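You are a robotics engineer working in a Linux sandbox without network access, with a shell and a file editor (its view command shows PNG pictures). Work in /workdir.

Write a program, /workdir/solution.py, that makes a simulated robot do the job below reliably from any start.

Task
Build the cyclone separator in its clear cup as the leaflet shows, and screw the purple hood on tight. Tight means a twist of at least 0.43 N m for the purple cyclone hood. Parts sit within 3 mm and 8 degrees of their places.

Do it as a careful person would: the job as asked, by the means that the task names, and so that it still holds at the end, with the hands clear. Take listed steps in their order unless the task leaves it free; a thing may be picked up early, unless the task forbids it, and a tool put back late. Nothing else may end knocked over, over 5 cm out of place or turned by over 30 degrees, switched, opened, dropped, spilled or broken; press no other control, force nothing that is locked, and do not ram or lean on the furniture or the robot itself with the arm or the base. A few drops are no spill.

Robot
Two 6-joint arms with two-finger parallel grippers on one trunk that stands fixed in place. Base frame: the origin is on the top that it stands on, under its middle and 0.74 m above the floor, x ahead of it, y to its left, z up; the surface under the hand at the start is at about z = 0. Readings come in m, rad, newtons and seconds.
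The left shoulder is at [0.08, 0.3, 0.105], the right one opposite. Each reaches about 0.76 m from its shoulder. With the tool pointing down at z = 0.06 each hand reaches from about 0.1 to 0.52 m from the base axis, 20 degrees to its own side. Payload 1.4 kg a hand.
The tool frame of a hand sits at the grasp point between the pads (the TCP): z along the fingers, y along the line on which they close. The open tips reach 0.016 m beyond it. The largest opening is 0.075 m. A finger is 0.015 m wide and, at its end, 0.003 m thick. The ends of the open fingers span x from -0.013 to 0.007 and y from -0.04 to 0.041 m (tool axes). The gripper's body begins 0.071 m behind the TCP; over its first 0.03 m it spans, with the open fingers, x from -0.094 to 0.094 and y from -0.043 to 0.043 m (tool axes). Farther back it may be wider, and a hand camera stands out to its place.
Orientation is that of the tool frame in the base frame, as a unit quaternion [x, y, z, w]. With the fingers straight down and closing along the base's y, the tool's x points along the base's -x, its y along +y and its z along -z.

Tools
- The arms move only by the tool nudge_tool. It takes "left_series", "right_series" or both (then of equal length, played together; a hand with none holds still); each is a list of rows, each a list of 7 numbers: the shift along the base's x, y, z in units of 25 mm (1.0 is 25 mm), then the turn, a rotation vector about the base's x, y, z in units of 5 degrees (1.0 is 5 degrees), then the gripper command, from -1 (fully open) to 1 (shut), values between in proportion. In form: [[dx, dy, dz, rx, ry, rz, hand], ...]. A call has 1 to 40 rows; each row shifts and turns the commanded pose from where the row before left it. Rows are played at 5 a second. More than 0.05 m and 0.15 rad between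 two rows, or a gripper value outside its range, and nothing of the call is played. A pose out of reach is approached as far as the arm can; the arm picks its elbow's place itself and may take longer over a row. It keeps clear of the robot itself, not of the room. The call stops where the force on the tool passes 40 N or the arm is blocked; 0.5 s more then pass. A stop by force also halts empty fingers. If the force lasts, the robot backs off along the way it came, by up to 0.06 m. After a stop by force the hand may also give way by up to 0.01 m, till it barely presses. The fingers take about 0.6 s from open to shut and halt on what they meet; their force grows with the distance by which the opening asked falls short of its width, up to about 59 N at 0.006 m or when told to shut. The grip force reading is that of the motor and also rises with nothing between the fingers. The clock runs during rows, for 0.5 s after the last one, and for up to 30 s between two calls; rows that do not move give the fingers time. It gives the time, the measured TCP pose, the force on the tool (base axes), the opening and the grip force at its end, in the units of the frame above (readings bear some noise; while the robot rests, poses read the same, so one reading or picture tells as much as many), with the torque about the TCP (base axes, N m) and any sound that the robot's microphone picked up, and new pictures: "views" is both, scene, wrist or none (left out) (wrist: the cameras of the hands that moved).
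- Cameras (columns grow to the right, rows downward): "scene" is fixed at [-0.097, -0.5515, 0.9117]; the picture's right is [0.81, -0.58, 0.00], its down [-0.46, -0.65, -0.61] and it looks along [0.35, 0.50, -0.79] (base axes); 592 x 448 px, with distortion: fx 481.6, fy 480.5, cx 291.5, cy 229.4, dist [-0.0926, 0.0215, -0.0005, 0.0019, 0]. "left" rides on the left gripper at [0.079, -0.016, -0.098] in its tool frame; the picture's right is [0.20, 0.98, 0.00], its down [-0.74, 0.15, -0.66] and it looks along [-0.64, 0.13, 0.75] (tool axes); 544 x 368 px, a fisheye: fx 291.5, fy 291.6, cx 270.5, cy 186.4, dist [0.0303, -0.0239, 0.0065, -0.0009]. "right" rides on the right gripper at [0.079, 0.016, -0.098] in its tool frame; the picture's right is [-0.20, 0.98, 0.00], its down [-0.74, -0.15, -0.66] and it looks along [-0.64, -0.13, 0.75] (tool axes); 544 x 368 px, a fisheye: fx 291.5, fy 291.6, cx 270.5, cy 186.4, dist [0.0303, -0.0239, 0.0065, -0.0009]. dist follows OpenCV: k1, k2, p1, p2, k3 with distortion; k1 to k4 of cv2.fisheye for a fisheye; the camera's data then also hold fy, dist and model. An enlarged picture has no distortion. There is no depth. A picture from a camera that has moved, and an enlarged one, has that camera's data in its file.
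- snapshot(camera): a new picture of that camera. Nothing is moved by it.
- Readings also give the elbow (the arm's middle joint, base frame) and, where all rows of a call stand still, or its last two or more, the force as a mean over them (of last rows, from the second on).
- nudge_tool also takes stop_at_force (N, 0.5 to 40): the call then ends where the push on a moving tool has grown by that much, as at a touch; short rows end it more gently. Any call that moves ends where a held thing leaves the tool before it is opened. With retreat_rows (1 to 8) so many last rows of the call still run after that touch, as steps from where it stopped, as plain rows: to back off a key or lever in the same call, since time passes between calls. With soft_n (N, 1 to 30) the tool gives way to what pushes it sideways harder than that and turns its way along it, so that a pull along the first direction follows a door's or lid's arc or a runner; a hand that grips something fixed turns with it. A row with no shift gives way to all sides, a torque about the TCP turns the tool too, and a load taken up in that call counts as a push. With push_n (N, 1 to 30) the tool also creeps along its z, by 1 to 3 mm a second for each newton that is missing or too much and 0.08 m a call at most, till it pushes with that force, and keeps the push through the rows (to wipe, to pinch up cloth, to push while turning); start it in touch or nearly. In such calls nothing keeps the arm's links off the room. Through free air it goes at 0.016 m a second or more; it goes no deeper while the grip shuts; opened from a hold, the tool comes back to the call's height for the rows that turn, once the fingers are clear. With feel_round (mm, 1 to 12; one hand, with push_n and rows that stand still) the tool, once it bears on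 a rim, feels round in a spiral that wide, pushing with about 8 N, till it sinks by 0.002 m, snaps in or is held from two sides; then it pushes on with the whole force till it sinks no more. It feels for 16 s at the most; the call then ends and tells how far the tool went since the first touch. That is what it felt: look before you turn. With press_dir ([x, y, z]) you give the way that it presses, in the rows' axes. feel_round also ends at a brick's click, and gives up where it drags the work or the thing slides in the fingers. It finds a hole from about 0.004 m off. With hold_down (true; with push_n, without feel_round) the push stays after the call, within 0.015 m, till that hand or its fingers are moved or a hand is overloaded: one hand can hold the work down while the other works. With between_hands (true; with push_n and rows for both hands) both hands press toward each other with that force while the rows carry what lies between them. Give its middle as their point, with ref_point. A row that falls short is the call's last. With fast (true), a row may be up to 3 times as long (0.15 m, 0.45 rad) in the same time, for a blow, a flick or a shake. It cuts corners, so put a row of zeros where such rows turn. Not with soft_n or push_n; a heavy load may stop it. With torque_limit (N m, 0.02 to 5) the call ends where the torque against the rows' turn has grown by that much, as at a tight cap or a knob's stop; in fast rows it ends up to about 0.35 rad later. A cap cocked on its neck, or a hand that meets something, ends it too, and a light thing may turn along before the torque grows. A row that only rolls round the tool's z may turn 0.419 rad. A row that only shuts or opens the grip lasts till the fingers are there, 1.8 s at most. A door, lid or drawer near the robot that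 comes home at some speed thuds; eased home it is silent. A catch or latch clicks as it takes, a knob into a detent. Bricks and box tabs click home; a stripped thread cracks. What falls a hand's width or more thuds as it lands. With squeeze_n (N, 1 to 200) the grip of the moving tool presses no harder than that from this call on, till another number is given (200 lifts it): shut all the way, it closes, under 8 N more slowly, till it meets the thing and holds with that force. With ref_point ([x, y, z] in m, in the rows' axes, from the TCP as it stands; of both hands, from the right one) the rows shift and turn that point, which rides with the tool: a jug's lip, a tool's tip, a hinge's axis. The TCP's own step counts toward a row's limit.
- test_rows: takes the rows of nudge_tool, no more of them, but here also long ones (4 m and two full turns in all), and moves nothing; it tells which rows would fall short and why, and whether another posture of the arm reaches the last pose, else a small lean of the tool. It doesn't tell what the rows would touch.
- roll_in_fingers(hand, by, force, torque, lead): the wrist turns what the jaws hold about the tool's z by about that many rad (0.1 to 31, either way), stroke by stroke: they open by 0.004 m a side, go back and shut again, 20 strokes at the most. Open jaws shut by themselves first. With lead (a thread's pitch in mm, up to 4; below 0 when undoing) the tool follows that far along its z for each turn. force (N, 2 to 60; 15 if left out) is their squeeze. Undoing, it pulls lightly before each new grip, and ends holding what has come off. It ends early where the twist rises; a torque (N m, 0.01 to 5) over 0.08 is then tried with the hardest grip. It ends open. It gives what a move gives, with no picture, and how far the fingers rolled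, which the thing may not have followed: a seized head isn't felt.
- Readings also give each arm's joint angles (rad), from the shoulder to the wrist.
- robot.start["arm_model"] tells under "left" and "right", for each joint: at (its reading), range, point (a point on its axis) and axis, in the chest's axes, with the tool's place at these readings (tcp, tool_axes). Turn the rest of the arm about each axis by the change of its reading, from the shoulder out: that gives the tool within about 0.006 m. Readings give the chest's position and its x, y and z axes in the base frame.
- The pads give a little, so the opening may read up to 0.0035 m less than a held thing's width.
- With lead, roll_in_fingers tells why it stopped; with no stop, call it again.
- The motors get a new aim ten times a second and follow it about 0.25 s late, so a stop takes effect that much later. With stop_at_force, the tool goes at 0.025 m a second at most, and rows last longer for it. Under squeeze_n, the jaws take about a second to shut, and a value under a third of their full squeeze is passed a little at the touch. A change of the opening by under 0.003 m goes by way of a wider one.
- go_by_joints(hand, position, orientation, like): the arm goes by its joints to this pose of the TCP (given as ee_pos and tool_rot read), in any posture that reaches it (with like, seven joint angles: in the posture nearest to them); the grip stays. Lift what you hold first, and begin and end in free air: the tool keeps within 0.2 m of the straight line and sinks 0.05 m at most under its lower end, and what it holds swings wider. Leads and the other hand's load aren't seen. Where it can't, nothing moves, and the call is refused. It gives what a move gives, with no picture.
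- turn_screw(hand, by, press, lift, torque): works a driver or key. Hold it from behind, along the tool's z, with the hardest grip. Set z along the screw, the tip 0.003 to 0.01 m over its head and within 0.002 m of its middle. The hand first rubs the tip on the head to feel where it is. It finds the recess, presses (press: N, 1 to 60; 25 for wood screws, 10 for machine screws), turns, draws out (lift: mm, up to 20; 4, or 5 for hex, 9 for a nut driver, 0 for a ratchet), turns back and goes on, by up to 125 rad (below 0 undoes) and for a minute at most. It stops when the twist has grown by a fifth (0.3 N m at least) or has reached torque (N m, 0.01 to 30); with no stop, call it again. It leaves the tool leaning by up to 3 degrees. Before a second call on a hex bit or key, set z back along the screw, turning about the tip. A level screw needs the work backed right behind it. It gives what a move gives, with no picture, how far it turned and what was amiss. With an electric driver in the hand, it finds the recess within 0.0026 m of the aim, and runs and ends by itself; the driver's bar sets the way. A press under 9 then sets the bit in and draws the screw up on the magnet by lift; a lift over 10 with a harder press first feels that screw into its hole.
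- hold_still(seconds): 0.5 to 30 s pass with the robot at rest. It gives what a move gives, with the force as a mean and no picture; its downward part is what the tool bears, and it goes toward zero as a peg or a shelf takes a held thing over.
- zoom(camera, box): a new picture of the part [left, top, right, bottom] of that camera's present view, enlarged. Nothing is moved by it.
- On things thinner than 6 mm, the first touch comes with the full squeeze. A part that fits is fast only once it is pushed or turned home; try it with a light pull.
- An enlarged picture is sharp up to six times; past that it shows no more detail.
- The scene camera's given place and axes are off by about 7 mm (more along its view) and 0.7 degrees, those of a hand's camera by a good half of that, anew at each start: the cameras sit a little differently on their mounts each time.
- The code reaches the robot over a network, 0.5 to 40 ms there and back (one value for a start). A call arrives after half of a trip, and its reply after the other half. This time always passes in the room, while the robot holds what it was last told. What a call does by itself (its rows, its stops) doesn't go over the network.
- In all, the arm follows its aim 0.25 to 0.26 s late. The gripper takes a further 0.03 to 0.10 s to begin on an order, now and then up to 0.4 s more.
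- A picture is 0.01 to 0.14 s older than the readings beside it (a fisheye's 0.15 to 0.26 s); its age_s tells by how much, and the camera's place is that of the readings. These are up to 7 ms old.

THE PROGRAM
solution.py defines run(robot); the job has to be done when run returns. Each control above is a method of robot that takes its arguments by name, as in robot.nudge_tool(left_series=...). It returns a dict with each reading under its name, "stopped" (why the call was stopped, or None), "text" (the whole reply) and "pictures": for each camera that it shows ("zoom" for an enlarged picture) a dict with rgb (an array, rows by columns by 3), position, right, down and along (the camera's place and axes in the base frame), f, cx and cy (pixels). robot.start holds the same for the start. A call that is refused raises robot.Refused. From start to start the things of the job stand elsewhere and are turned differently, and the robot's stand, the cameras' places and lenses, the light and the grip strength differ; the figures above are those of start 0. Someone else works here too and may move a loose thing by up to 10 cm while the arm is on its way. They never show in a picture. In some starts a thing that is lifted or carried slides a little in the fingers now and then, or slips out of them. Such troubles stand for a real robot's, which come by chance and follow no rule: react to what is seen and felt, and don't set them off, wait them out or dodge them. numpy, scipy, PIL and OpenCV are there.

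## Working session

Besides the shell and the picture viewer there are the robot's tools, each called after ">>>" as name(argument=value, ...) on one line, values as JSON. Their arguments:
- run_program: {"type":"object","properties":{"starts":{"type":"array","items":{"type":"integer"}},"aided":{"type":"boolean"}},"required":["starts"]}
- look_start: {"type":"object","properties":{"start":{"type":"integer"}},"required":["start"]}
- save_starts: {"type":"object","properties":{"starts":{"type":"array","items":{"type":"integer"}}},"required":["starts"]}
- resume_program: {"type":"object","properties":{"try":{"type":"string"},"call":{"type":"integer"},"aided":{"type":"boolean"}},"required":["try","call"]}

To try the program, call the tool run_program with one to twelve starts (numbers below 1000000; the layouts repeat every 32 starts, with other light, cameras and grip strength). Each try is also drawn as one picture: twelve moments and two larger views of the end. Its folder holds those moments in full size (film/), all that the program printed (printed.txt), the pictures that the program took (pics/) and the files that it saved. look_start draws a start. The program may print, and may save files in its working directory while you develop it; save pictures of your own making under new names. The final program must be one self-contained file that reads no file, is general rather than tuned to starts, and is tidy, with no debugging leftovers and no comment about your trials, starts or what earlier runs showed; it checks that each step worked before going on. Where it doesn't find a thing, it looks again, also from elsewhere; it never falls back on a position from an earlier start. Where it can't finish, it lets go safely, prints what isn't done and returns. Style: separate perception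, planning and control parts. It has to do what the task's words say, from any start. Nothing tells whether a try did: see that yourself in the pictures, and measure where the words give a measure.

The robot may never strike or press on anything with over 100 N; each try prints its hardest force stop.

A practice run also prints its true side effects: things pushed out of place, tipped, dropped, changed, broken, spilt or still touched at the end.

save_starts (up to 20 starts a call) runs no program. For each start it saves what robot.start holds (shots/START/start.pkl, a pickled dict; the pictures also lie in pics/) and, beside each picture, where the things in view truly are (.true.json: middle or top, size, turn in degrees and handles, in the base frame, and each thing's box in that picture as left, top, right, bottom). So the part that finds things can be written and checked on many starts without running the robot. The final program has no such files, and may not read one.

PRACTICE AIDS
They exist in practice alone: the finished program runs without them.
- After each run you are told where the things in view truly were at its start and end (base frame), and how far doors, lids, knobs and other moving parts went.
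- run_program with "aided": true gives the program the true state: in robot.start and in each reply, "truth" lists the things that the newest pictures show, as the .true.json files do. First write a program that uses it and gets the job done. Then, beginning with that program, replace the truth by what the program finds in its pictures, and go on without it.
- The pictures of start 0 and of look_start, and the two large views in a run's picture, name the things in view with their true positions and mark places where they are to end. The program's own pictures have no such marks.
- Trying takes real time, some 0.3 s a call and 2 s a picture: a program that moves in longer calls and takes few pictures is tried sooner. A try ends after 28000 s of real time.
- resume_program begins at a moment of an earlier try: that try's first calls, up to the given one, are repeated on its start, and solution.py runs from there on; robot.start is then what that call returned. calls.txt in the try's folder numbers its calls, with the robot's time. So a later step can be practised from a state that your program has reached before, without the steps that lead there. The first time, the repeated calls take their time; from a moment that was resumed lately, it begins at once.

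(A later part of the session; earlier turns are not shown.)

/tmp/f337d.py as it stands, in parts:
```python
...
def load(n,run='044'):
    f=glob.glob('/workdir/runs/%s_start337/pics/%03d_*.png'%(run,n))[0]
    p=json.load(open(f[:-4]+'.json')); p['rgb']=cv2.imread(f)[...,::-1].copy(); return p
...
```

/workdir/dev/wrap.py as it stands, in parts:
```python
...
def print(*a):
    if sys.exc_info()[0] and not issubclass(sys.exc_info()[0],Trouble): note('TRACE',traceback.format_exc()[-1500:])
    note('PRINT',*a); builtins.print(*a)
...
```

```bash
cd /workdir && ls runs/046_start344 | head -20; python3 - <<'E'
import json,glob
L={}
for d in glob.glob('shots/*'):
    try: s=int(d.split('/')[-1])
    except: continue
    for f in glob.glob(d+'/pics/*scene*.true.json')+glob.glob(d+'/*scene*.true.json'):
        T=json.load(open(f)); T=T if isinstance(T,list) else T.get('things',T)
        for t in T:
            if t['name'].endswith('cup'): L[s%32]=t.get('centre') or t.get('middle')
print({k:(round(L[k][0]-0.016,3),L[k][1]) for k in sorted(L)})
E
for r in 42; do grep -h "== inspect" runs/0${r}_start*/notes.txt | awk '{print}' | grep -E "1(31|41)\]" | cut -c1-150; done
```

```text
calls.txt
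film
film.png
pics
printed.txt
solution.py
{0: (0.292, 0.065), 1: (0.292, 0.065), 7: (0.292, 0.065), 10: (0.292, -0.335), 12: (0.292, -0.235), 13: (0.292, -0.335), 14: (0.292, 0.065), 24: (0.292, -0.235)}
 460.4 == inspect 2s real 666 fixed True off [0.4 -0.9 0.0] err[0.4 0.0 0.0] tilt 0.0/0 yaw -0.1 true[292 64 131]
 493.9 == inspect 2s real 731 fixed True off [1.6 0.2 0.0] err[0.6 0.2 0.0] tilt 0.0/0 true[293 65 141]
 501.6 == inspect 2s real 716 fixed True off [0.7 -0.5 0.0] err[0.7 -0.5 0.0] tilt 0.0/0 yaw 0.2 true[292 -135 131]
 532.7 == inspect 4s real 766 fixed True off [0.7 0.1 0.0] err[0.7 0.1 0.0] tilt 0.0/0 true[292 -135 141]
 438.0 == inspect 2s real 678 fixed True off [-0.3 0.9 0.0] err[0.7 0.9 0.0] tilt 0.0/0 yaw -0.3 true[291 -35 131]
 476.6 == inspect 2s real 729 fixed True off [-0.7 -1.3 0.0] err[0.3 -0.2 0.0] tilt 0.0/0 true[291 -36 141]
 498.7 == inspect 2s real 714 fixed True off [0.0 0.3 0.0] err[0.0 0.3 0.0] tilt 0.0/0 yaw 0.0 true[292 65 131]
 527.1 == inspect 2s real 759 fixed True off [-0.7 0.5 0.0] err[0.3 0.5 0.0] tilt 0.0/0 true[291 65 141]
 482.9 == inspect 2s real 729 fixed True off [1.2 -0.4 0.0] err[0.2 -0.4 0.0] tilt 0.0/0 yaw 0.1 true[243 -85 131]
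 525.0 == inspect 2s real 795 fixed True off [0.5 -0.7 0.0] err[-0.5 -0.7 0.0] tilt 0.0/0 true[243 -85 141]
 495.8 == inspect 2s real 716 fixed True off [0.3 0.4 0.0] err[-0.7 -0.6 0.0] tilt 0.0/0 yaw 0.3 true[293 -34 131]
 521.4 == inspect 2s real 753 fixed True off [1.1 0.6 0.0] err[0.1 -0.4 0.0] tilt 0.0/0 true[293 -34 141]
 416.4 == inspect 2s real 644 fixed True off [0.0 0.7 0.0] err[0.0 -0.3 0.0] tilt 0.0/0 yaw -0.1 true[292 -234 131]
 444.9 == inspect 4s real 695 fixed True off [-0.4 0.5 0.0] err[-0.4 0.5 0.0] tilt 0.0/0 true[292 -235 141]
 458.5 == inspect 3s real 735 fixed True off [-0.5 0.4 0.0] err[-0.5 -0.6 0.0] tilt 0.0/0 yaw -0.2 true[292 66 131]
 488.2 == inspect 3s real 792 fixed True off [-0.2 0.5 0.0] err[-0.2 0.5 0.0] tilt 0.0/0 true[292 65 141]
 417.1 == inspect 2s real 698 fixed True off [0.7 0.9 0.0] err[-0.3 0.9 0.0] tilt 0.0/0 yaw -0.3 true[293 -335 131]
 443.1 == inspect 4s real 741 fixed True off [-0.0 -0.5 0.0] err[-0.0 0.5 0.0] tilt 0.0/0 true[292 -336 141]
 494.9 == inspect 5s real 696 fixed True off [0.5 0.4 0.0] err[0.5 -0.6 0.0] tilt 0.0/0 yaw 0.1 true[292 -134 131]
 525.1 == inspect 2s real 739 fixed True off [-0.2 1.0 0.0] err[-0.2 1.0 0.0] tilt 0.0/0 true[292 -135 141]
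 389.3 == inspect 3s real 596 fixed True off [0.1 -0.7 0.0] err[0.1 -0.7 0.0] tilt 0.0/0 yaw -0.3 true[292 -335 131]
 420.2 == inspect 3s real 656 fixed True off [0.9 -0.2 0.0] err[-0.1 -1.2 0.0] tilt 0.0/0 true[293 -334 141]
 491.9 == inspect 2s real 703 fixed True off [0.3 1.1 0.0] err[0.3 0.1 0.0] tilt 0.0/0 yaw -0.0 true[292 -34 131]
 518.2 == inspect 3s real 746 fixed True off [0.5 0.4 0.0] err[-0.5 0.4 0.0] tilt 0.0/0 true[293 -35 141]
```

```bash
cd /workdir && cat src/c2_finding.py | sed -n 1,330p
```

```text
# =============================================================================
# Perception: finding and measuring things
# =============================================================================

SURE = 0.55     # the edge support from which a fit is believed
DETAIL = 600    # pixels to the metre that a view needs for a thing to be found in it
SCENE_CAMERA_DOUBT = doubts(15, 15, 15, 0.8, 0.8, 0.8)
HAND_CAMERA_DOUBT = doubts(30, 30, 30, 6, 6, 6)


def table_points(centre, half_x, half_y, step):
    x, y = grid(centre[0] + span(half_x, step), centre[1] + span(half_y, step))
    return np.c_[x, y, np.zeros(len(x))]


def colour_share(views, thing, others):
    """How much of its colour the views show on the thing, and how much of it they show."""
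    points, like, shown = thing.dabs, 0.0, 0.0
    for view in views:
        seen = view.unhidden(points, others)
        like += (view.likeness(thing.kind.colour, points)[0] * seen).mean(dtype=float)
        shown += seen.mean()
    return like / (shown + 0.2), shown


def colour_peaks(views, visible, kind, places, points):
    """The places round which the points have the kind's colour, best first.

    For each view, visible tells which of the places it is to be asked about.
    """
    like, shown = np.zeros((2, len(places)))
    for view, near in zip(views, visible):
        values, seen = view.likeness(kind.colour, places[near, None] + points)
        like[near] += values.mean(1, dtype=float)
        shown[near] += seen.mean(1)
    share = like / (shown + 0.2)
    while len(share) and share.max() > 0.2:
        best = places[share.argmax()]
        yield best
        share[norm(places - best, axis=1) < max(0.35 * kind.shape.size, 0.018)] = 0


def peaks_on_table(views, kind, region, taken, lying):
    """Where in the region (centre, half sizes) a thing of the kind may stand or lie."""
    radius = kind.shape.radius
    places = table_points(*region, np.clip(kind.shape.size / 7, 0.005, 0.02))
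    for thing in taken:
        places = places[thing.distance(places + (0, 0, 0.008)) > 0.6 * radius]
    visible = [view.lens.inside(view.project(places), -40) for view in views]
    return colour_peaks(views, visible, kind, places,
                        dabs((radius / MM / 2, radius / MM)) if lying else kind.dabs)


def perches(kind, centre, others):
    """Places near the centre where the middle of a fallen part may have come to rest."""
    step = np.clip(kind.shape.size / 5, 0.007, 0.012)
    places = np.vstack([table_points(centre, 0.14, 0.14, step) + (0, 0, z)
                        for z in np.arange(0.01, 0.2, step)])
    away = np.min([places[:, 2], *(thing.distance(places) for thing in others)], 0)
    return places[(away > -0.004) & (away < 0.9 * kind.shape.size)]


def peaks_on_perches(views, kind, places, others):
    """The places that have a colour which none of the known things accounts for."""
    radius, middle = kind.shape.radius, kind.shape.middle
    alike, visible = [thing for thing in others if thing.kind is kind], []
    for view in views:
        rays = places - place(view.pose)
        beyond = places + 0.15 * rays / norm(rays, axis=1, keepdims=True)
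        visible.append(view.unhidden(places + middle / 2, others) & view.unhidden(beyond, alike))
    points = 0.6 * radius * SIX_WAYS if kind.lying else kind.dabs - middle
    return colour_peaks(views, visible, kind, places, points)


def resting_poses(kind, spot, lying):
    """The ways that a thing may rest on the table at the spot."""
    if lying:
        slope, foot = kind.lying
        middle = kind.shape.middle[2]
        return (shift(*spot) @ rz(np.arange(0, 360, 15) * DEG)
                @ shift(-middle * np.sin(slope * DEG), 0, foot * MM) @ ry(slope * DEG))
    yaws = span(np.pi / 2 if kind is STAND else 30 * DEG, 15 * DEG) if kind.period else [0]
    return shift(*spot) @ rz(yaws)


def tumbled_poses(kind, middle):
    """The ways that a fallen part may be turned; flat ones are taken to keep their top up."""
    step, steepest = (15 * DEG, np.pi) if kind.lying else (9 * DEG, 45 * DEG)
    spins = span(22.5 * DEG, 20 * DEG) if kind.period else [0]
    turns = [rz(yaw) @ ry(slope) @ rz(spin - yaw)
             for slope in np.arange(0, steepest + DEG, step) for spin in spins
             for yaw in np.arange(0, 2 * np.pi, step / (np.sin(slope) + 1e-3))]
    return shift(*middle) @ np.array(turns) @ shift(*-kind.shape.middle)


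def best_views(views, thing, others, count=3):
    """The views that show most of the thing, and largest."""
    views = [view for view in views if view.scale(thing.middle) > DETAIL]
    worth = [view.unhidden(thing.dabs, others).mean() ** 2 * min(view.scale(thing.middle), 1500)
             for view in views]
    return [views[i] for i in np.argsort(worth)[::-1][:count] if worth[i] > 0.3 * max(worth)]


def credibility(view, kind, fit, others):
    """From 0 to 1, how well both the edges and the colour bear a fit out."""
    share = colour_share([view], Thing(kind, fit.pose), others)[0]
    return fit.support * min(1, 0.4 + share) * fit.count / (fit.count + 6)


def fit_on_table(views, kind, spot, others, lying):
    """The resting pose near the spot that matches best, and how well (0 to 1)."""
    options = [[Thing(kind, pose)] for pose in resting_poses(kind, spot, lying)]
    reach = np.clip(kind.shape.size / MM * 0.3, 16 if lying else 12, 45)
    shifts = span(reach, max(2, reach / 10))
    turns = span(5, 2.5 if kind.shape.size > 0.08 else 5) if kind.period else (0,)
    best = (0.0, None)
    for view in best_views(views, options[0][0], others):
        fit = align([view], options, others, doubts(30, 30, 1, 0.3, 0.3, 15),
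                    trial_twists(shifts, shifts, about_z=turns), tries=3)
        score = credibility(view, kind, fit, others)
        best = max(best, (score, fit.pose), key=lambda pair: pair[0])
        if not 0.3 < score < SURE + 0.1:
            break
    return best


def apart(a, b):
    return norm(a.middle - b.middle)


def collide(a, b):
    """Whether two things overlap too much for both to be there."""
    return (a.distance(b.middle[None])[0] < 0.004 * (a.kind is b.kind) - 0.002
            or b.distance(a.middle[None])[0] < -0.002
            or min(a.distance(b.hull).min(), b.distance(a.hull).min()) < -0.009)


def find(views, kind, count, region, others, least):
    """Up to so many things of the kind on the table, none of them where the others are."""
    found, doubtful = [], []

    def accept(thing):
        if len(found) < count and not any(
                collide(thing, other) or (other.kind is kind and apart(thing, other) < 0.03)
                for other in others + found):
            found.append(thing)

    for lying in (False, True) if kind.lying else (False,):
        peaks = peaks_on_table(views, kind, region, others + found, lying)
        for spot in itertools.islice(peaks, 2 * count + (3 if lying else 10)):
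            if len(found) == count:
                return found
            score, pose = fit_on_table(views, kind, spot, others + found, lying)
            if score > SURE + 0.1:
                accept(Thing(kind, pose))
            elif score > least:
                doubtful.append((score, Thing(kind, pose)))
    for _, thing in sorted(doubtful, key=lambda pair: -pair[0]):
        accept(thing)
    return found


def find_fallen(view, kind, middle, others):
    """The part near that place in a close view, however it is turned; None if there is none."""
    options = [[Thing(kind, pose)] for pose in tumbled_poses(kind, middle)]
    shifts = span(16, 2)
    trials = trial_twists(shifts, shifts, span(15, 15), axes=view.pose)
    fit = align([view], options, others, doubts(15, 15, 15, 15, 15, 15), trials, tries=1, kept=10)
    thing = Thing(kind, fit.pose)
    free = not any(collide(thing, other) for other in others) and thing.hull[:, 2].min() > -0.008
    return thing if free and credibility(view, kind, fit, others) > SURE else None


def has_left(views, thing, others):
    """Whether the views show the thing's place, and the thing is not there."""
    share, shown = colour_share(views, thing, others)
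    return shown > 0.6 and share < 0.2


def find_moved(views, thing, others):
    """A thing on the table, if the views show it clearly away from its place; else None."""
    if thing.hull[:, 2].min() > 0.015 or colour_share(views, thing, others)[1] < 0.6:
        return None
    for view in best_views(views, thing, others, 1):
        fit = refine([view], [thing], others, thing.middle, doubts(4, 4, 1, 0.3, 0.3, 3), np.eye(4))
        if credibility(view, thing.kind, fit, others) > SURE - 0.15:
            return None
    found = find(views, thing.kind, 1, (thing.middle, 0.12, 0.12), others, SURE + 0.07)
    return next((other for other in found if apart(other, thing) > 0.015), None)


def measure_loose(view, thing, others):
    """Where a loose part appears in a close view; a long one may be the other way round."""
    level = tilt(thing.pose) < 45 * DEG
    turns = span(9, 3) if thing.kind.period or not level else (0,)
    shifts = span(14, 1)
    poses = [thing.pose]
    if thing.kind.lying:
        poses.append(thing.pose @ twist((0, 0, 0, 0, np.pi, 0), thing.kind.shape.middle))
    fits = [align([view], [[thing.at(pose)]], others, doubts(15, 15, 3.5, 0.8, 0.8, 10),
                  trial_twists(shifts, shifts, span(6, 3), about_z=turns), tries=4)
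            for pose in poses]
    return max(fits, key=lambda fit: fit.support + (0.12 if level else 0.02) * (fit is fits[0])
               + 0.03 * (tilt(fit.pose) < 45 * DEG))


def likelier(near, far):
    """The fit near the expected pose, unless the far one is clearly better."""
    return far if far.support > near.support + 0.04 else near


def measure_held(view, thing, others, tool):
    """Where a part in the fingers appears; it may have slid, swung and drooped between the pads."""
    trials = trial_twists(span(8, 1), span(3, 1), span(9, 1.5), about_y=span(3, 3), axes=tool)

    def search(starts, spreads, **effort):
        options = [[thing.at(motion @ thing.pose)] for motion in twist(starts, place(tool))]
        return align([view], options, others, doubts(*spreads, axes=tool), trials, place(tool),
                     **effort)

    fit = search(trial_twists(), (3, 2, 3, 2, 3, 2))
    if fit.support <= SURE + 0.1:
        swings = trial_twists(about_y=span(16, 8), axes=tool)
        fit = likelier(fit, search(swings, (8, 4, 8, 4, 6, 4), tries=4))
    if fit.support < SURE:
        droops = trial_twists(z=(0, 14), about_x=span(12, 4), about_y=span(24, 8), axes=tool)
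        wide = search(droops, (12, 4, 16, 10, 16, 4), tries=1, kept=8)
        fit = wide if wide.support > SURE + 0.05 else fit
    return fit


def measure_seated(view, thing, others):
    """Where a part that has been let go appears; it may sit high or askew."""
    near = trial_twists(span(3, 1), span(3, 1), span(1.5, 1.5))
    far = trial_twists(span(5, 1), span(5, 1), (-1.5, 0, 1.5, 3, 5, 7), span(4, 4), span(4, 4))
    return likelier(align([view], [[thing]], others, doubts(2, 2, 2, 2, 2, 3), near),
                    align([view], [[thing]], others, doubts(4, 4, 4, 3, 3, 4), far, tries=3))


def measure_assembly(view, fixed, others):
    """How far from its believed place the assembly appears in a hand camera's view."""
    shifts = span(6, 0.75)
    fit = align([view], [fixed], others, doubts(2, 2, 2, 0.35, 0.35, 0.35),
                trial_twists(shifts, shifts, span(3, 1.5), axes=view.pose), place(view.pose))
    return fit if fit.support > SURE - 0.1 and fit.count > 25 else Fit(fixed[0].pose, np.eye(4))


def measure_camera(view, jig, reach, doubt):
    """The true pose of a camera whose aim is within reach (degrees) of what is thought."""
    turns = span(reach, max(reach / 20, 0.05))
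    trials = trial_twists(z=span(2 * reach, 2 * reach), about_x=turns, about_y=turns,
                          about_z=span(0.6 * reach, 0.2 * reach), axes=view.pose)
    fit = align([view], [[jig]], [], doubt, trials, place(view.pose), 3)
    return inv(fit.motion) @ view.pose, fit


def measure_tcp(views, mount):
    """Where the grasp point lies in a hand camera's frame, from views of the open fingers."""
    views = [View(view.picture, mount, []) for view in views]
    shifts = span(10, 1)
    fit = align(views, [[Thing(OPEN_FINGERS, np.eye(4))]], [], doubts(5, 5, 5, 0.5, 0.5, 0.5),
                trial_twists(shifts, shifts, span(10, 2)), place(mount))
    return place(inv(mount) @ fit.motion) if fit.support > SURE else None


# =============================================================================
# Perception: calibrating an arm
# =============================================================================

ERROR_SPREAD = np.r_[np.array([0.8, 0.8, 0.8, 3.5, 2, 3]) * DEG, np.array([22, 22, 12]) * MM,
                     np.array([0.5, 0.5, 0.1]) * DEG, [4 * MM] * 3, [0.4 * DEG] * 3]
JOINT_NOISE = np.array([0.14, 0.06, 0.06, 0.1, 0.1, 0.15]) * DEG


def camera_slopes(model, joints):
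    """How the camera's pose changes with each of the model's errors."""
    camera = model.camera(joints)
    return np.stack([gap(model.changed(step).camera(joints), camera) / 1e-5
                     for step in 1e-5 * np.eye(18)], -1)


def sighting_noise(slopes):
    loose = slopes[..., :6] * JOINT_NOISE
    return loose @ loose.swapaxes(-1, -2) + doubts(0.5, 0.5, 0.5, 0.1, 0.1, 0.1)


class Calibration:
    """Fits an arm's errors to the poses at which its camera was seen to be."""

    def __init__(self, model):
        self.model = model
        self.covariance = np.diag(ERROR_SPREAD ** 2)
        self.sightings = []
        self.tcp = None

    @property
    def done(self):
        return len(self.sightings) >= 3

    def add(self, joints, camera, information):
        self.sightings.append((joints, camera, inv(information + inv(HAND_CAMERA_DOUBT))))
        self.solve()

    def solve(self):
        joints, cameras, covariances = map(np.array, zip(*self.sightings))
        for _ in range(5):
            slopes = camera_slopes(self.model, joints)
            misses = gap(cameras, self.model.camera(joints))
            trust = inv(covariances + sighting_noise(slopes))
            oddness = np.einsum("ni,nij,nj->n", misses, trust, misses)
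            trust /= np.maximum(1, oddness / max(20, 3 * np.median(oddness)))[:, None, None] ** 2
            information = (np.einsum("nia,nij,njb->ab", slopes, trust, slopes)
                           + np.diag(ERROR_SPREAD ** -2))
            pull = (np.einsum("nia,nij,nj->a", slopes, trust, misses)
                    - self.model.errors / ERROR_SPREAD ** 2)
            if self.tcp is not None:
                now = place(inv(self.model.mount))
                slope = np.array([place(inv(self.model.changed(step).mount)) - now
                                  for step in 1e-5 * np.eye(18)]) / 1e-5
                information += slope @ slope.T / (0.5 * MM) ** 2
                pull += slope @ (self.tcp - now) / (0.5 * MM) ** 2
            self.covariance = inv(information)
            self.model = self.model.changed(self.covariance @ pull)

    def doubt(self, joints):
        """The expected error of the camera's aim, in degrees."""
        slopes = camera_slopes(self.model, joints)
        spread = np.diag(slopes @ self.covariance @ slopes.T)
```

```bash
cd /workdir && for s in 288 293 299 309; do echo "--- $s"; awk '/MOVE SMALL PLEATED/{f=1} /MOVE PURPLE/{f=0} f' runs/042_start$s/notes.txt | tail -16 | cut -c1-170; done
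```

```text
--- 288
 473.7 #309 measure_held v176 0.2s cartridge sup 0.68 n 542 moved [0.2 -0.1 -0.3 -0.1 -0.2 0.0] err[-0.2 -1.9 1.6] tilt 0.5/0 true[300 -336 39]
 481.4    r v0.15 at [292 88 188] err [-3.2 -1.0 -0.9 0.1 -0.2 -0.1] F [1 0 0] Mz 0.01 w 51.8
 482.5    r v0.06 at [294 87 180] err [-1.6 -1.7 -1.0 -0.5 0.3 0.3] F [-1 1 1] Mz -0.02 w 51.8
 482.5 #310 measure_held v177 0.1s cartridge sup 0.66 n 537 moved [-0.1 -0.2 0.0 -1.1 0.8 -0.0] err[0.3 -0.6 -0.0] tilt 1.9/2 true[290 64 170]
 482.5 #311 measure_assembly v178 0.5s sup 0.51 n 836 top moves [0.6 -0.4 -0.7] [0.0 -0.6 0.2]
 484.5    r v0.03 at [296 88 175] err [1.1 -0.6 -1.0 -0.7 0.1 -0.2] F [1 2 1] Mz -0.01 w 51.8
 485.4    r v0.03 at [296 88 175] err [0.8 -0.4 -1.0 0.0 -0.2 -0.1] F [2 2 1] Mz 0.01 w 51.8
 486.7    r v0.03T at [296 88 165] err [0.8 0.1 0.2 0.0 -0.1 -0.1] F [0 2 1] Mz -0.01 w 51.8
 488.3    r v0.03T at [296 89 152] err [0.9 0.2 2.1 0.2 -0.1 -0.1] F [2 2 3] Mz -0.01 w 51.8
 489.2    r v0.03 at [296 89 152] err [0.8 0.3 2.1 0.2 -0.1 -0.2] F [1 2 2] Mz -0.03 w 51.8
 490.1    r v0.03 at [296 89 151] err [0.6 0.4 2.0 0.3 -0.2 0.2] F [-1 -1 0] Mz -0.06 w 51.8
 490.1 == lower 19s real 721 True z 1.0
 493.9    r v0.06 at [284 71 191] err [-0.8 -0.5 -0.5 0.1 0.1 -0.2] F [0 -1 -1] Mz 0.03 w 63.9
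 493.9 #312 measure_assembly v179 0.5s sup 0.49 n 991 top moves [1.0 0.3 0.9] [-0.3 -0.5 0.1]
 493.9 #313 measure_seated v179 0.3s cartridge sup 0.72 n 472 moved [1.6 0.2 0.1 0.1 0.1 0.0] err[1.0 0.3 0.4] tilt 0.1/0 true[293 65 141]
 493.9 == inspect 2s real 731 fixed True off [1.6 0.2 0.0] err[0.6 0.2 0.0] tilt 0.0/0 true[293 65 141]
--- 293
 458.9    l v0.03 at [68 -113 28] err [0.4 1.3 -1.6 0.4 0.2 -0.2] F [-0 0 1] Mz -0.03 w 74.7
 461.8    l v0.06 at [68 -113 48] err [0.2 -0.3 -4.8 0.7 0.1 0.1] F [-0 1 -1] Mz 0.00 w 53.0
 461.8 #311 measure_held v215 0.2s cartridge sup 0.67 n 491 moved [-0.4 0.2 0.5 -0.3 -0.0 0.0] err[-0.6 -0.5 2.1] tilt 0.8/1 true[65 -118 35]
 465.9    l v0.15 at [291 -29 191] err [1.4 0.5 0.2 -0.2 -0.0 0.3] F [-1 1 0] Mz -0.01 w 53.0
 467.2    l v0.06 at [290 -30 181] err [0.6 -0.8 -1.3 -0.1 0.1 -0.2] F [2 -2 0] Mz -0.01 w 53.0
 467.2 #312 measure_held v216 0.2s cartridge sup 0.68 n 559 moved [0.0 -0.1 -0.1 -0.0 0.1 -0.0] err[0.6 0.1 1.6] tilt 0.2/0 true[292 -36 168]
 467.2 #313 measure_assembly v217 0.5s sup 0.64 n 840 top moves [0.1 -0.9 1.4] [-0.1 0.1 -0.3]
 469.0    l v0.03 at [290 -29 178] err [0.3 0.3 -0.8 0.1 -0.1 0.2] F [1 -0 -1] Mz -0.09 w 53.0
 470.4    l v0.03T at [289 -30 167] err [-0.5 -0.1 -0.1 0.2 0.2 0.1] F [1 -2 0] Mz 0.05 w 53.0
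 471.9    l v0.03T at [290 -30 154] err [0.1 -0.7 1.7 0.0 0.1 0.0] F [2 -2 2] Mz -0.01 w 53.0
 472.8    l v0.03 at [290 -30 154] err [0.1 -0.7 1.7 0.0 0.1 0.0] F [1 -0 1] Mz 0.00 w 53.0
 472.8 == lower 10s real 722 True z 0.7
 476.6    l v0.06 at [283 -17 196] err [1.7 0.7 0.3 -0.2 -0.2 0.0] F [0 0 -1] Mz 0.02 w 63.6
 476.6 #314 measure_assembly v218 0.5s sup 0.53 n 973 top moves [-0.7 -1.3 1.3] [0.5 0.2 0.0]
 476.6 #315 measure_seated v218 0.4s cartridge sup 0.72 n 489 moved [-0.7 -1.3 0.1 -0.3 0.1 0.0] err[0.1 -0.7 0.6] tilt 0.2/0 true[291 -36 141]
 476.6 == inspect 2s real 729 fixed True off [-0.7 -1.3 0.0] err[0.3 -0.2 0.0] tilt 0.0/0 true[291 -36 141]
--- 299
 503.8    r v0.06 at [170 -168 27] err [2.5 -2.7 -1.9 -0.5 -0.0 -0.7] F [-0 -0 1] Mz 0.00 w 74.8
 504.7    r v0.03 at [168 -166 30] err [0.4 0.1 1.2 0.1 -0.2 -0.1] F [0 -1 -1] Mz 0.03 w 74.8
 507.6    r v0.06 at [167 -165 55] err [-0.2 0.3 -0.6 0.1 -0.2 0.0] F [0 -0 0] Mz 0.02 w 52.1
 507.6 #333 measure_held v194 0.2s cartridge sup 0.70 n 560 moved [-1.4 0.5 0.9 0.1 0.2 0.0] err[-0.2 -1.3 1.4] tilt 0.4/1 true[175 -180 40]
 511.6    r v0.15 at [282 -15 192] err [-2.0 4.8 0.0 0.2 -0.0 0.5] F [0 -2 -1] Mz -0.01 w 52.1
 512.9    r v0.06 at [284 -19 181] err [-0.3 0.9 -3.1 -0.2 0.7 -0.4] F [1 1 1] Mz -0.02 w 52.1
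 512.9 #334 measure_held v195 0.2s cartridge sup 0.71 n 563 moved [0.1 0.0 -0.3 -0.1 -0.1 0.0] err[0.7 -0.1 1.6] tilt 0.7/1 true[291 -34 166]
 512.9 #335 measure_assembly v196 0.6s sup 0.59 n 841 top moves [1.5 0.7 1.2] [-0.0 0.3 -0.0]
 514.7    r v0.03 at [285 -19 179] err [0.2 0.2 -1.9 -0.4 0.2 -0.0] F [-0 2 1] Mz 0.00 w 52.1
 516.1    r v0.03T at [284 -18 168] err [-0.2 1.3 -0.9 -0.1 0.3 0.0] F [2 3 1] Mz 0.01 w 52.1
 517.6    r v0.03T at [285 -19 155] err [0.1 0.3 1.2 0.1 -0.2 0.0] F [2 2 2] Mz -0.02 w 52.1
 517.6 == lower 5s real 746 True z 0.2
 521.4    r v0.06 at [276 -32 199] err [-0.5 0.6 0.3 -0.1 0.1 -0.0] F [0 0 -1] Mz -0.04 w 63.7
 521.4 #336 measure_assembly v197 0.5s sup 0.55 n 946 top moves [0.5 0.3 1.3] [0.2 -0.7 0.1]
 521.4 #337 measure_seated v197 0.3s cartridge sup 0.72 n 504 moved [1.1 0.6 0.7 -0.1 0.2 -0.0] err[0.3 -0.3 1.3] tilt 0.1/0 true[293 -34 141]
 521.4 == inspect 2s real 753 fixed True off [1.1 0.6 0.0] err[0.1 -0.4 0.0] tilt 0.0/0 true[293 -34 141]
--- 309
 399.6    r v0.03 at [159 -387 29] err [-1.9 1.3 -0.8 0.2 -0.0 0.3] F [0 -1 -1] Mz 0.01 w 75.0
 402.4    r v0.06 at [160 -388 53] err [1.0 -0.8 -0.4 -0.4 -0.3 0.1] F [-0 -1 -1] Mz -0.01 w 51.8
 402.4 #310 measure_held v176 0.2s cartridge sup 0.75 n 485 moved [-0.4 -0.6 0.3 -0.2 -0.3 0.0] err[-0.6 -0.8 0.2] tilt 0.4/1 true[150 -371 40]
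 409.6    r v0.15 at [303 -350 195] err [1.0 0.8 3.1 -0.1 -0.3 -0.3] F [-0 -1 0] Mz 0.01 w 51.8
 410.7    r v0.06 at [302 -350 184] err [-0.3 -0.1 0.4 -0.0 -0.1 -0.1] F [-0 1 -1] Mz -0.04 w 51.8
 410.7 #311 measure_held v177 0.2s cartridge sup 0.75 n 482 moved [-0.1 0.0 -0.1 0.1 0.1 0.0] err[-0.3 -1.1 0.3] tilt 0.0/0 true[292 -334 171]
 410.7 #312 measure_assembly v178 0.6s sup 0.74 n 663 top moves [-0.4 -0.4 0.5] [-0.2 0.1 0.2]
 412.6    r v0.03 at [302 -351 180] err [0.1 -0.7 -0.8 0.1 -0.0 -0.1] F [1 -0 1] Mz -0.01 w 51.8
 414.0    r v0.03T at [301 -351 169] err [-0.9 -0.8 0.3 -0.1 -0.2 -0.0] F [-0 -0 0] Mz -0.04 w 51.8
 415.3    r v0.03T at [302 -351 155] err [0.3 -0.4 1.7 -0.1 -0.3 0.0] F [1 -1 2] Mz 0.00 w 51.4
 416.2    r v0.03 at [302 -350 154] err [0.2 -0.0 0.9 0.1 -0.2 0.1] F [-1 -1 3] Mz -0.03 w 51.4
 416.2 == lower 12s real 644 True z -0.1
 420.2    r v0.06 at [287 -364 195] err [-0.3 -1.5 0.1 0.4 0.4 -0.2] F [-0 1 -1] Mz -0.03 w 63.8
 420.2 #313 measure_assembly v179 0.7s sup 0.56 n 926 top moves [0.3 0.1 1.6] [-0.7 0.1 0.2]
 420.2 #314 measure_seated v179 0.3s cartridge sup 0.79 n 278 moved [0.9 -0.2 0.3 0.0 -0.2 0.0] err[-0.0 -1.1 1.0] tilt 0.3/0 true[293 -334 141]
 420.2 == inspect 3s real 656 fixed True off [0.9 -0.2 0.0] err[-0.1 -1.2 0.0] tilt 0.0/0 true[293 -334 141]
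```

```bash
cd /workdir && cat dev/yawscene.py; cat dev/stages.py; grep -n "TOUCH\b" src/d_planning.py | head; grep -n "^PRESS\|^BACK_OFF\|^LOOK_ABOVE" src/*.py
```

```text
"""yaw of deck/cones/disc in the scene tiles of a clean run: yawscene.py RUN start:jx:jy ..."""
import sys, json, glob, os
exec(open('/workdir/old/final_042.py').read())
def load(f):
    p=json.load(open(f[:-4]+'.json')); p['rgb']=cv2.imread(f)[...,::-1].copy(); return p
for item in sys.argv[2:]:
    s,jx,jy=item.split(':'); jig=Thing(JIG,shift(float(jx),float(jy)),True)
    d=f'/workdir/runs/{int(sys.argv[1]):03d}_start{s}/pics'
    fs=sorted(glob.glob(d+'/*_zoom.png'), key=lambda f:int(os.path.basename(f).split('_')[0]))
    num=lambda f:int(os.path.basename(f).split('_')[0])
    scene=json.load(open(d+'/000_scene.json'))['position']
    fs=[f for f in fs if np.allclose(json.load(open(f[:-4]+'.json'))['position'],scene,atol=1e-3)]
    batches=[[fs[0]]]
    for a,b in zip(fs,fs[1:]):
        if num(b)-num(a)>1: batches.append([])
        batches[-1].append(b)
    best=(0,None)
    for f in sorted([f for b in batches[:3] for f in b], key=lambda f:-json.load(open(f[:-4]+'.json'))['f'])[:2]:
        p=load(f); v=View(p,reported_pose(p),[])
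        pose,fit=measure_camera(v,jig,2,SCENE_CAMERA_DOUBT); v.pose=pose
        pose,fit=measure_camera(v,jig,0.5,SCENE_CAMERA_DOUBT)
        if fit.worth>best[0]: best=(fit.worth,pose)
    pose=best[1]
    out=[]
    for k,b in enumerate(batches[-9:]):
        vs=[View(load(f),pose,[]) for f in b]
        top=place(jig.pose)+(0,0,0.11)
        v=min(vs,key=lambda v:np.abs(v.project(top)/(v.lens.width,v.lens.height)-0.5).max())
        ax=lambda kind: jig.pose@shift(z=kind.seat*MM)@rz(np.pi/2)
        if k==0: things=[Thing(DECK,ax(DECK))]
        elif k==6: things=[Thing(CONE,ax(CONE)@shift(*h)) for h in circle(HOLE_CIRCLE,6)]
        elif k>6: things=[Thing(DISC,ax(DISC))]
        else: continue
        others=[jig]+([Thing(CARTRIDGE,ax(CARTRIDGE))] if k==8 else [])+([Thing(DECK,ax(DECK))] if k==6 else [])
        c=place(ax(things[0].kind))
        things=[Thing(DECK,ax(DECK))]+things if k==6 else things
        fit=align([v],[things],others[:1]+others[1:]*(k==8),doubts(3,3,0.3,0.2,0.2,6),trial_twists(span(2,1),span(2,1),about_z=span(8,1)),c,tries=3)
        m=(apply(fit.motion,c[None])[0]-c)/MM
        out.append('%s#%d yaw %+.1f (%+.1f,%+.1f) s%.2f'%(['deck',0,0,0,0,0,'cones','disc','disc+c'][k],num(b[0]),heading(fit.motion)/DEG,m[0],m[1],fit.support))
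    print(s,' | '.join(out))
"""montage of the last inspection close-ups of clean runs: stages.py RUN OUT starts..."""
import sys, json, glob, os, numpy as np, cv2
run, out, starts = sys.argv[1], sys.argv[2], sys.argv[3:]
rows=[]
for s in starts:
    d=f'/workdir/runs/{int(run):03d}_start{s}/pics'
    fs=sorted(glob.glob(d+'/*_zoom.png'), key=lambda f:int(os.path.basename(f).split('_')[0]))
    sizes=[cv2.imread(f).shape[:2] for f in fs]
    hand=[sz==(544,544) or sz[0]==sz[1] for sz in sizes]
    num=[int(os.path.basename(f).split('_')[0]) for f in fs]
    ins=[i for i in range(len(fs)) if hand[i] and (i+1==len(fs) or not hand[i+1])]
    ims=[]
    for i in ins[-4:]:
        im=cv2.resize(cv2.imread(fs[i]),(200,200),interpolation=cv2.INTER_AREA)
        cv2.putText(im,f'{s}:{num[i]}',(4,18),0,0.6,(0,0,255),2); ims.append(im)
    rows.append(np.hstack(ims))
h=(len(rows)+1)//2; rows+=[rows[0]*0]*(2*h-len(rows)); cv2.imwrite(out,np.hstack([np.vstack(rows[:h]),np.vstack(rows[h:])]))
184:PRESS, TOUCH = 0.007, 0.001     # how far the aim goes beyond a seat: to press home, to set down
src/d_planning.py:177:BACK_OFF = shift(z=-0.045)
src/d_planning.py:178:LOOK_ABOVE = 0.007
src/d_planning.py:184:PRESS, TOUCH = 0.007, 0.001     # how far the aim goes beyond a seat: to press home, to set down
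```

```bash
cd /workdir && cat src/c1_views.py | sed -n 130,420p
```

```text
        return np.median(found[(found[:, 0] >= low) & (found[:, 0] <= high)], 0)

    def likeness(self, colour, points):
        """How much the picture has that colour at the points, and which of them it shows."""
        if colour not in self.likenesses:
            seen = tints(self.smooth[::2, ::2]) - self.table_tint
            like, table = (np.exp(-0.5 * (((seen - mean) / spread) ** 2).sum(-1))
                           for mean, spread in (COLOURS[colour], COLOURS["table"]))
            self.likenesses[colour] = (like / (like + table + 0.04)).astype(np.float16)
        pixels = self.project(points)
        rows, columns = self.index(pixels)
        shown = self.lens.inside(pixels) & (self.covered[rows, columns] == 0)
        return self.likenesses[colour][rows // 2, columns // 2] * shown, shown

    def coarseness(self, point):
        """By how much the picture is shrunk for a first search round that point."""
        return int(np.clip(round(self.scale(point) / 1300), 2, 6))

    def edge_maps(self, shrink):
        """For twelve directions, how much of an edge lies near each pixel of the shrunk picture."""
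        if shrink not in self.edges:
            image = cv2.GaussianBlur(self.smooth, (0, 0), 0.4 * shrink)
            dx, dy = (cv2.Sobel(image, cv2.CV_32F, i, 1 - i) * shrink / 8 for i in (1, 0))
            xx, xy, yy, level = (
                cv2.resize(values.sum(2), None, None, 1 / shrink, 1 / shrink, cv2.INTER_AREA)
                for values in (dx * dx, dx * dy, dy * dy, image / 3))
            strength = (xx + yy) / (level + 40) ** 2
            strength /= strength + 0.08 ** 2
            angle = np.arctan2(2 * xy, xx - yy) / 2
            maps = []
            for direction in np.arange(12, dtype=np.float32) * np.pi / 12:
                near = cv2.GaussianBlur(strength * np.cos(angle - direction) ** 12, (0, 0), 0.9)
                maps.append(1.5 * (near - 0.7 * cv2.blur(near, (15, 15))))
            self.edges[shrink] = np.array(maps, np.float16)
        return self.edges[shrink]

    def edge_score(self, pixels, normals, shrink):
        """How well each set of pixels lies on edges that run across the normals."""
        direction = np.round(np.arctan2(normals[:, 1], normals[:, 0]) / (np.pi / 12)).astype(int)
        rows, columns = self.index(pixels)
        usable = self.lens.inside(pixels) & (self.covered[rows, columns] == 0)
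        maps = self.edge_maps(shrink)
        values = maps[direction % 12, np.minimum(rows // shrink, maps.shape[1] - 1),
                      np.minimum(columns // shrink, maps.shape[2] - 1)]
        return (values * usable).sum(-1, dtype=float)

    def edges_across(self, pixels, normals, width):
        """Offsets along each normal of the four strongest edges, and their strengths."""
        offsets = np.arange(-width - 2, width + 3.0)
        spots = pixels[:, None] + normals[:, None] * offsets[:, None]
        sideways = normals[:, None, ::-1] * (1.2, -1.2)
        colours = sum(cv2.remap(self.smooth, (spots + k * sideways).astype(np.float32), None,
                                cv2.INTER_CUBIC, borderMode=cv2.BORDER_REPLICATE)
                      for k in (-1, 0, 1)) / 3
        slope = norm(colours[:, 2:] - colours[:, :-2], axis=2)
        before, here, after = slope[:, :-2], slope[:, 1:-1], slope[:, 2:]
        exact = offsets[2:-2] + (before - after) / 2 / np.minimum(before - 2 * here + after, -1e-6)
        contrast = here / (colours[:, 2:-2].mean(2) + 40)
        peak = (here > before) & (here >= after) & (contrast > 0.025)
        strength = peak * contrast ** 2 / (contrast ** 2 + 0.08 ** 2)
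        best = np.argsort(-strength, axis=1)[:, :4]
        return np.take_along_axis(exact, best, 1), np.take_along_axis(strength, best, 1)


# =============================================================================
# Perception: laying the shapes' edges on those in the pictures
# =============================================================================

class Outline:
    """The edge points of some things that one view should show."""

    def __init__(self, view, things, others):
        points, directions = [], []
        for thing in things:
            eye = place(inv(thing.pose) @ view.pose)
            step = min(5 / view.scale(thing.middle), thing.kind.shape.size / 6)
            local, along = thing.kind.shape.edges(eye, max(step, thing.kind.shape.size / 40))
            points.append(apply(thing.pose, local))
            directions.append(along @ thing.pose[:3, :3].T)
        points, directions = np.vstack(points), np.vstack(directions)
        seen = view.unhidden(points, [*things, *others])
        self.view, self.points = view, points[seen]
        self.pixels = view.project(self.points)
        tangents = view.project(self.points + 1e-4 * directions[seen]) - self.pixels
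        self.normals = tangents[:, ::-1] * (-1, 1) / (norm(tangents, axis=1, keepdims=True) + 1e-12)

    def search(self, width):
        self.offsets, self.strengths = self.view.edges_across(self.pixels, self.normals, width)

    def compare(self, motion, centre, spread):
        """For each moved point: its distance to an edge, a weight, and a Jacobian row."""
        points = apply(motion, self.points)
        moved = ((self.view.project(points + 1e-5 * np.eye(4, 3, -1)[:, None]) - self.pixels)
                 * self.normals).sum(-1)
        misses = self.offsets - moved[0][:, None]
        weights = self.strengths * np.exp(-0.5 * (misses / spread) ** 2)
        total = weights.sum(1) + 1e-12
        sure = np.minimum(1, 1.5 * (weights * self.strengths).sum(1) / total)
        slopes = (moved[1:] - moved[0]).T / 1e-5
        return ((weights * misses).sum(1) / total, sure * total / (total + 0.15),
                np.c_[slopes, np.cross(points - centre, slopes)])


@dataclass
class Fit:
    pose: np.ndarray            # where the first of the things turned out to be
    motion: np.ndarray          # what moves them all there
    support: float = 0.0        # the share of their edges that was found
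    count: int = 0              # how many edge points were in view
    information: np.ndarray = field(default_factory=lambda: np.zeros((6, 6)))

    @property
    def worth(self):
        return self.support * self.count / (self.count + 20)


def outlines(views, things, others, motion):
    moved = [thing.at(motion @ thing.pose) for thing in things]
    found = (Outline(view, moved, others) for view in views)
    return [outline for outline in found if len(outline.points) >= 8]


def refine(views, things, others, centre, doubt, motion):
    """Improves a motion of the things; doubt is the covariance of a twist round centre."""
    trust, anchor, first = inv(doubt), shift(*centre), things[0]
    shrink = max(view.coarseness(first.middle) for view in views)
    spin = np.r_[0, 0, 0, (motion @ first.pose)[:3, 2]]
    no_spin = np.outer(spin, spin) * (0 if first.kind.period else 1e10)     # for round things
    for width in sorted({3 * shrink, 6, 3}, reverse=True):
        seen, start = outlines(views, things, others, motion), motion
        if not seen:
            return Fit(first.pose, np.eye(4))
        for outline in seen:
            outline.search(width)
        for spread in np.geomspace(width / 2, max(width / 5, 0.7), 4):
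            pivot = place(motion @ anchor)
            rows = [outline.compare(motion @ inv(start), pivot, spread) for outline in seen]
            misses, weights, jacobian = map(np.concatenate, zip(*rows))
            weighted = jacobian.T * weights / spread ** 2 / max(1, weights.sum() / 60)
            information = weighted @ jacobian
            pull = weighted @ misses - trust @ gap(motion @ anchor, anchor)
            motion = twist(np.linalg.solve(information + trust + no_spin, pull), pivot) @ motion
    pose = motion @ first.pose
    if not first.kind.period:
        pose = pose @ rz(-heading(inv(first.pose) @ pose))
    return Fit(pose, motion, weights.mean(), len(weights), information)


def promising(views, things, others, motions, count):
    """The few distinct motions that put most edges of the things on edges in the views."""
    seen = outlines(views, things, others, np.eye(4))
    if not seen:
        return
    scores, total = np.zeros(len(motions)), sum(len(outline.points) for outline in seen)
    for outline in seen:
        view, step = outline.view, 1 + total * len(motions) // 800000
        shrink = view.coarseness(things[0].middle)
        pixels = view.project(apply(motions, outline.points[::step]))
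        scores += step * view.edge_score(pixels, outline.normals[::step], shrink) / (total + 20)
    probe = view.project(apply(motions, outline.points[::len(outline.points) // 8]))
    for _ in range(count):
        best = scores.argmax()
        if np.isfinite(scores[best]):
            yield scores[best], motions[best]
        scores[norm(probe - probe[best], axis=2).max(1) < 3 * shrink] = -np.inf


def align(views, options, others, doubt, trials, centre=None, tries=2, kept=0):
    """Finds which option (a list of things) matches the views best, and how it must move.

    The trials are twists to start from; they and the doubt are about the centre,
    or about the middle of an option's first thing.
    """
    starts = []
    for things in options:
        pivot = things[0].middle if centre is None else centre
        starts += [(score, things, pivot, motion) for score, motion
                   in promising(views, things, others, twist(trials, pivot), tries)]
    starts.sort(key=lambda start: -start[0])
    best = Fit(options[0][0].pose, np.eye(4))
    for _, things, pivot, motion in starts[:kept or tries]:
        fit = refine(views, things, others, pivot, doubt, motion)
        if fit.worth > 0.7 * best.worth:
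            again = refine(views, things, others, pivot, doubt, fit.motion)
            best = max(best, fit, again, key=lambda fit: fit.worth)
    return best


def doubts(*sigmas, axes=np.eye(4)):
    """The covariance of a twist from six spreads (mm, degrees) along the given axes."""
    root = np.kron(np.eye(2), axes[:3, :3]) * np.array(sigmas) * np.repeat([MM, DEG], 3)
    return root @ root.T


def trial_twists(x=(0,), y=(0,), z=(0,), about_x=(0,), about_y=(0,), about_z=(0,), axes=np.eye(4)):
    """All combinations of shifts (mm) and turns (degrees) along the given axes."""
    steps = np.c_[tuple(grid(x, y, z, about_x, about_y, about_z))] * np.repeat([MM, DEG], 3)
    return (steps.reshape(-1, 3) @ axes[:3, :3].T).reshape(-1, 6)
```

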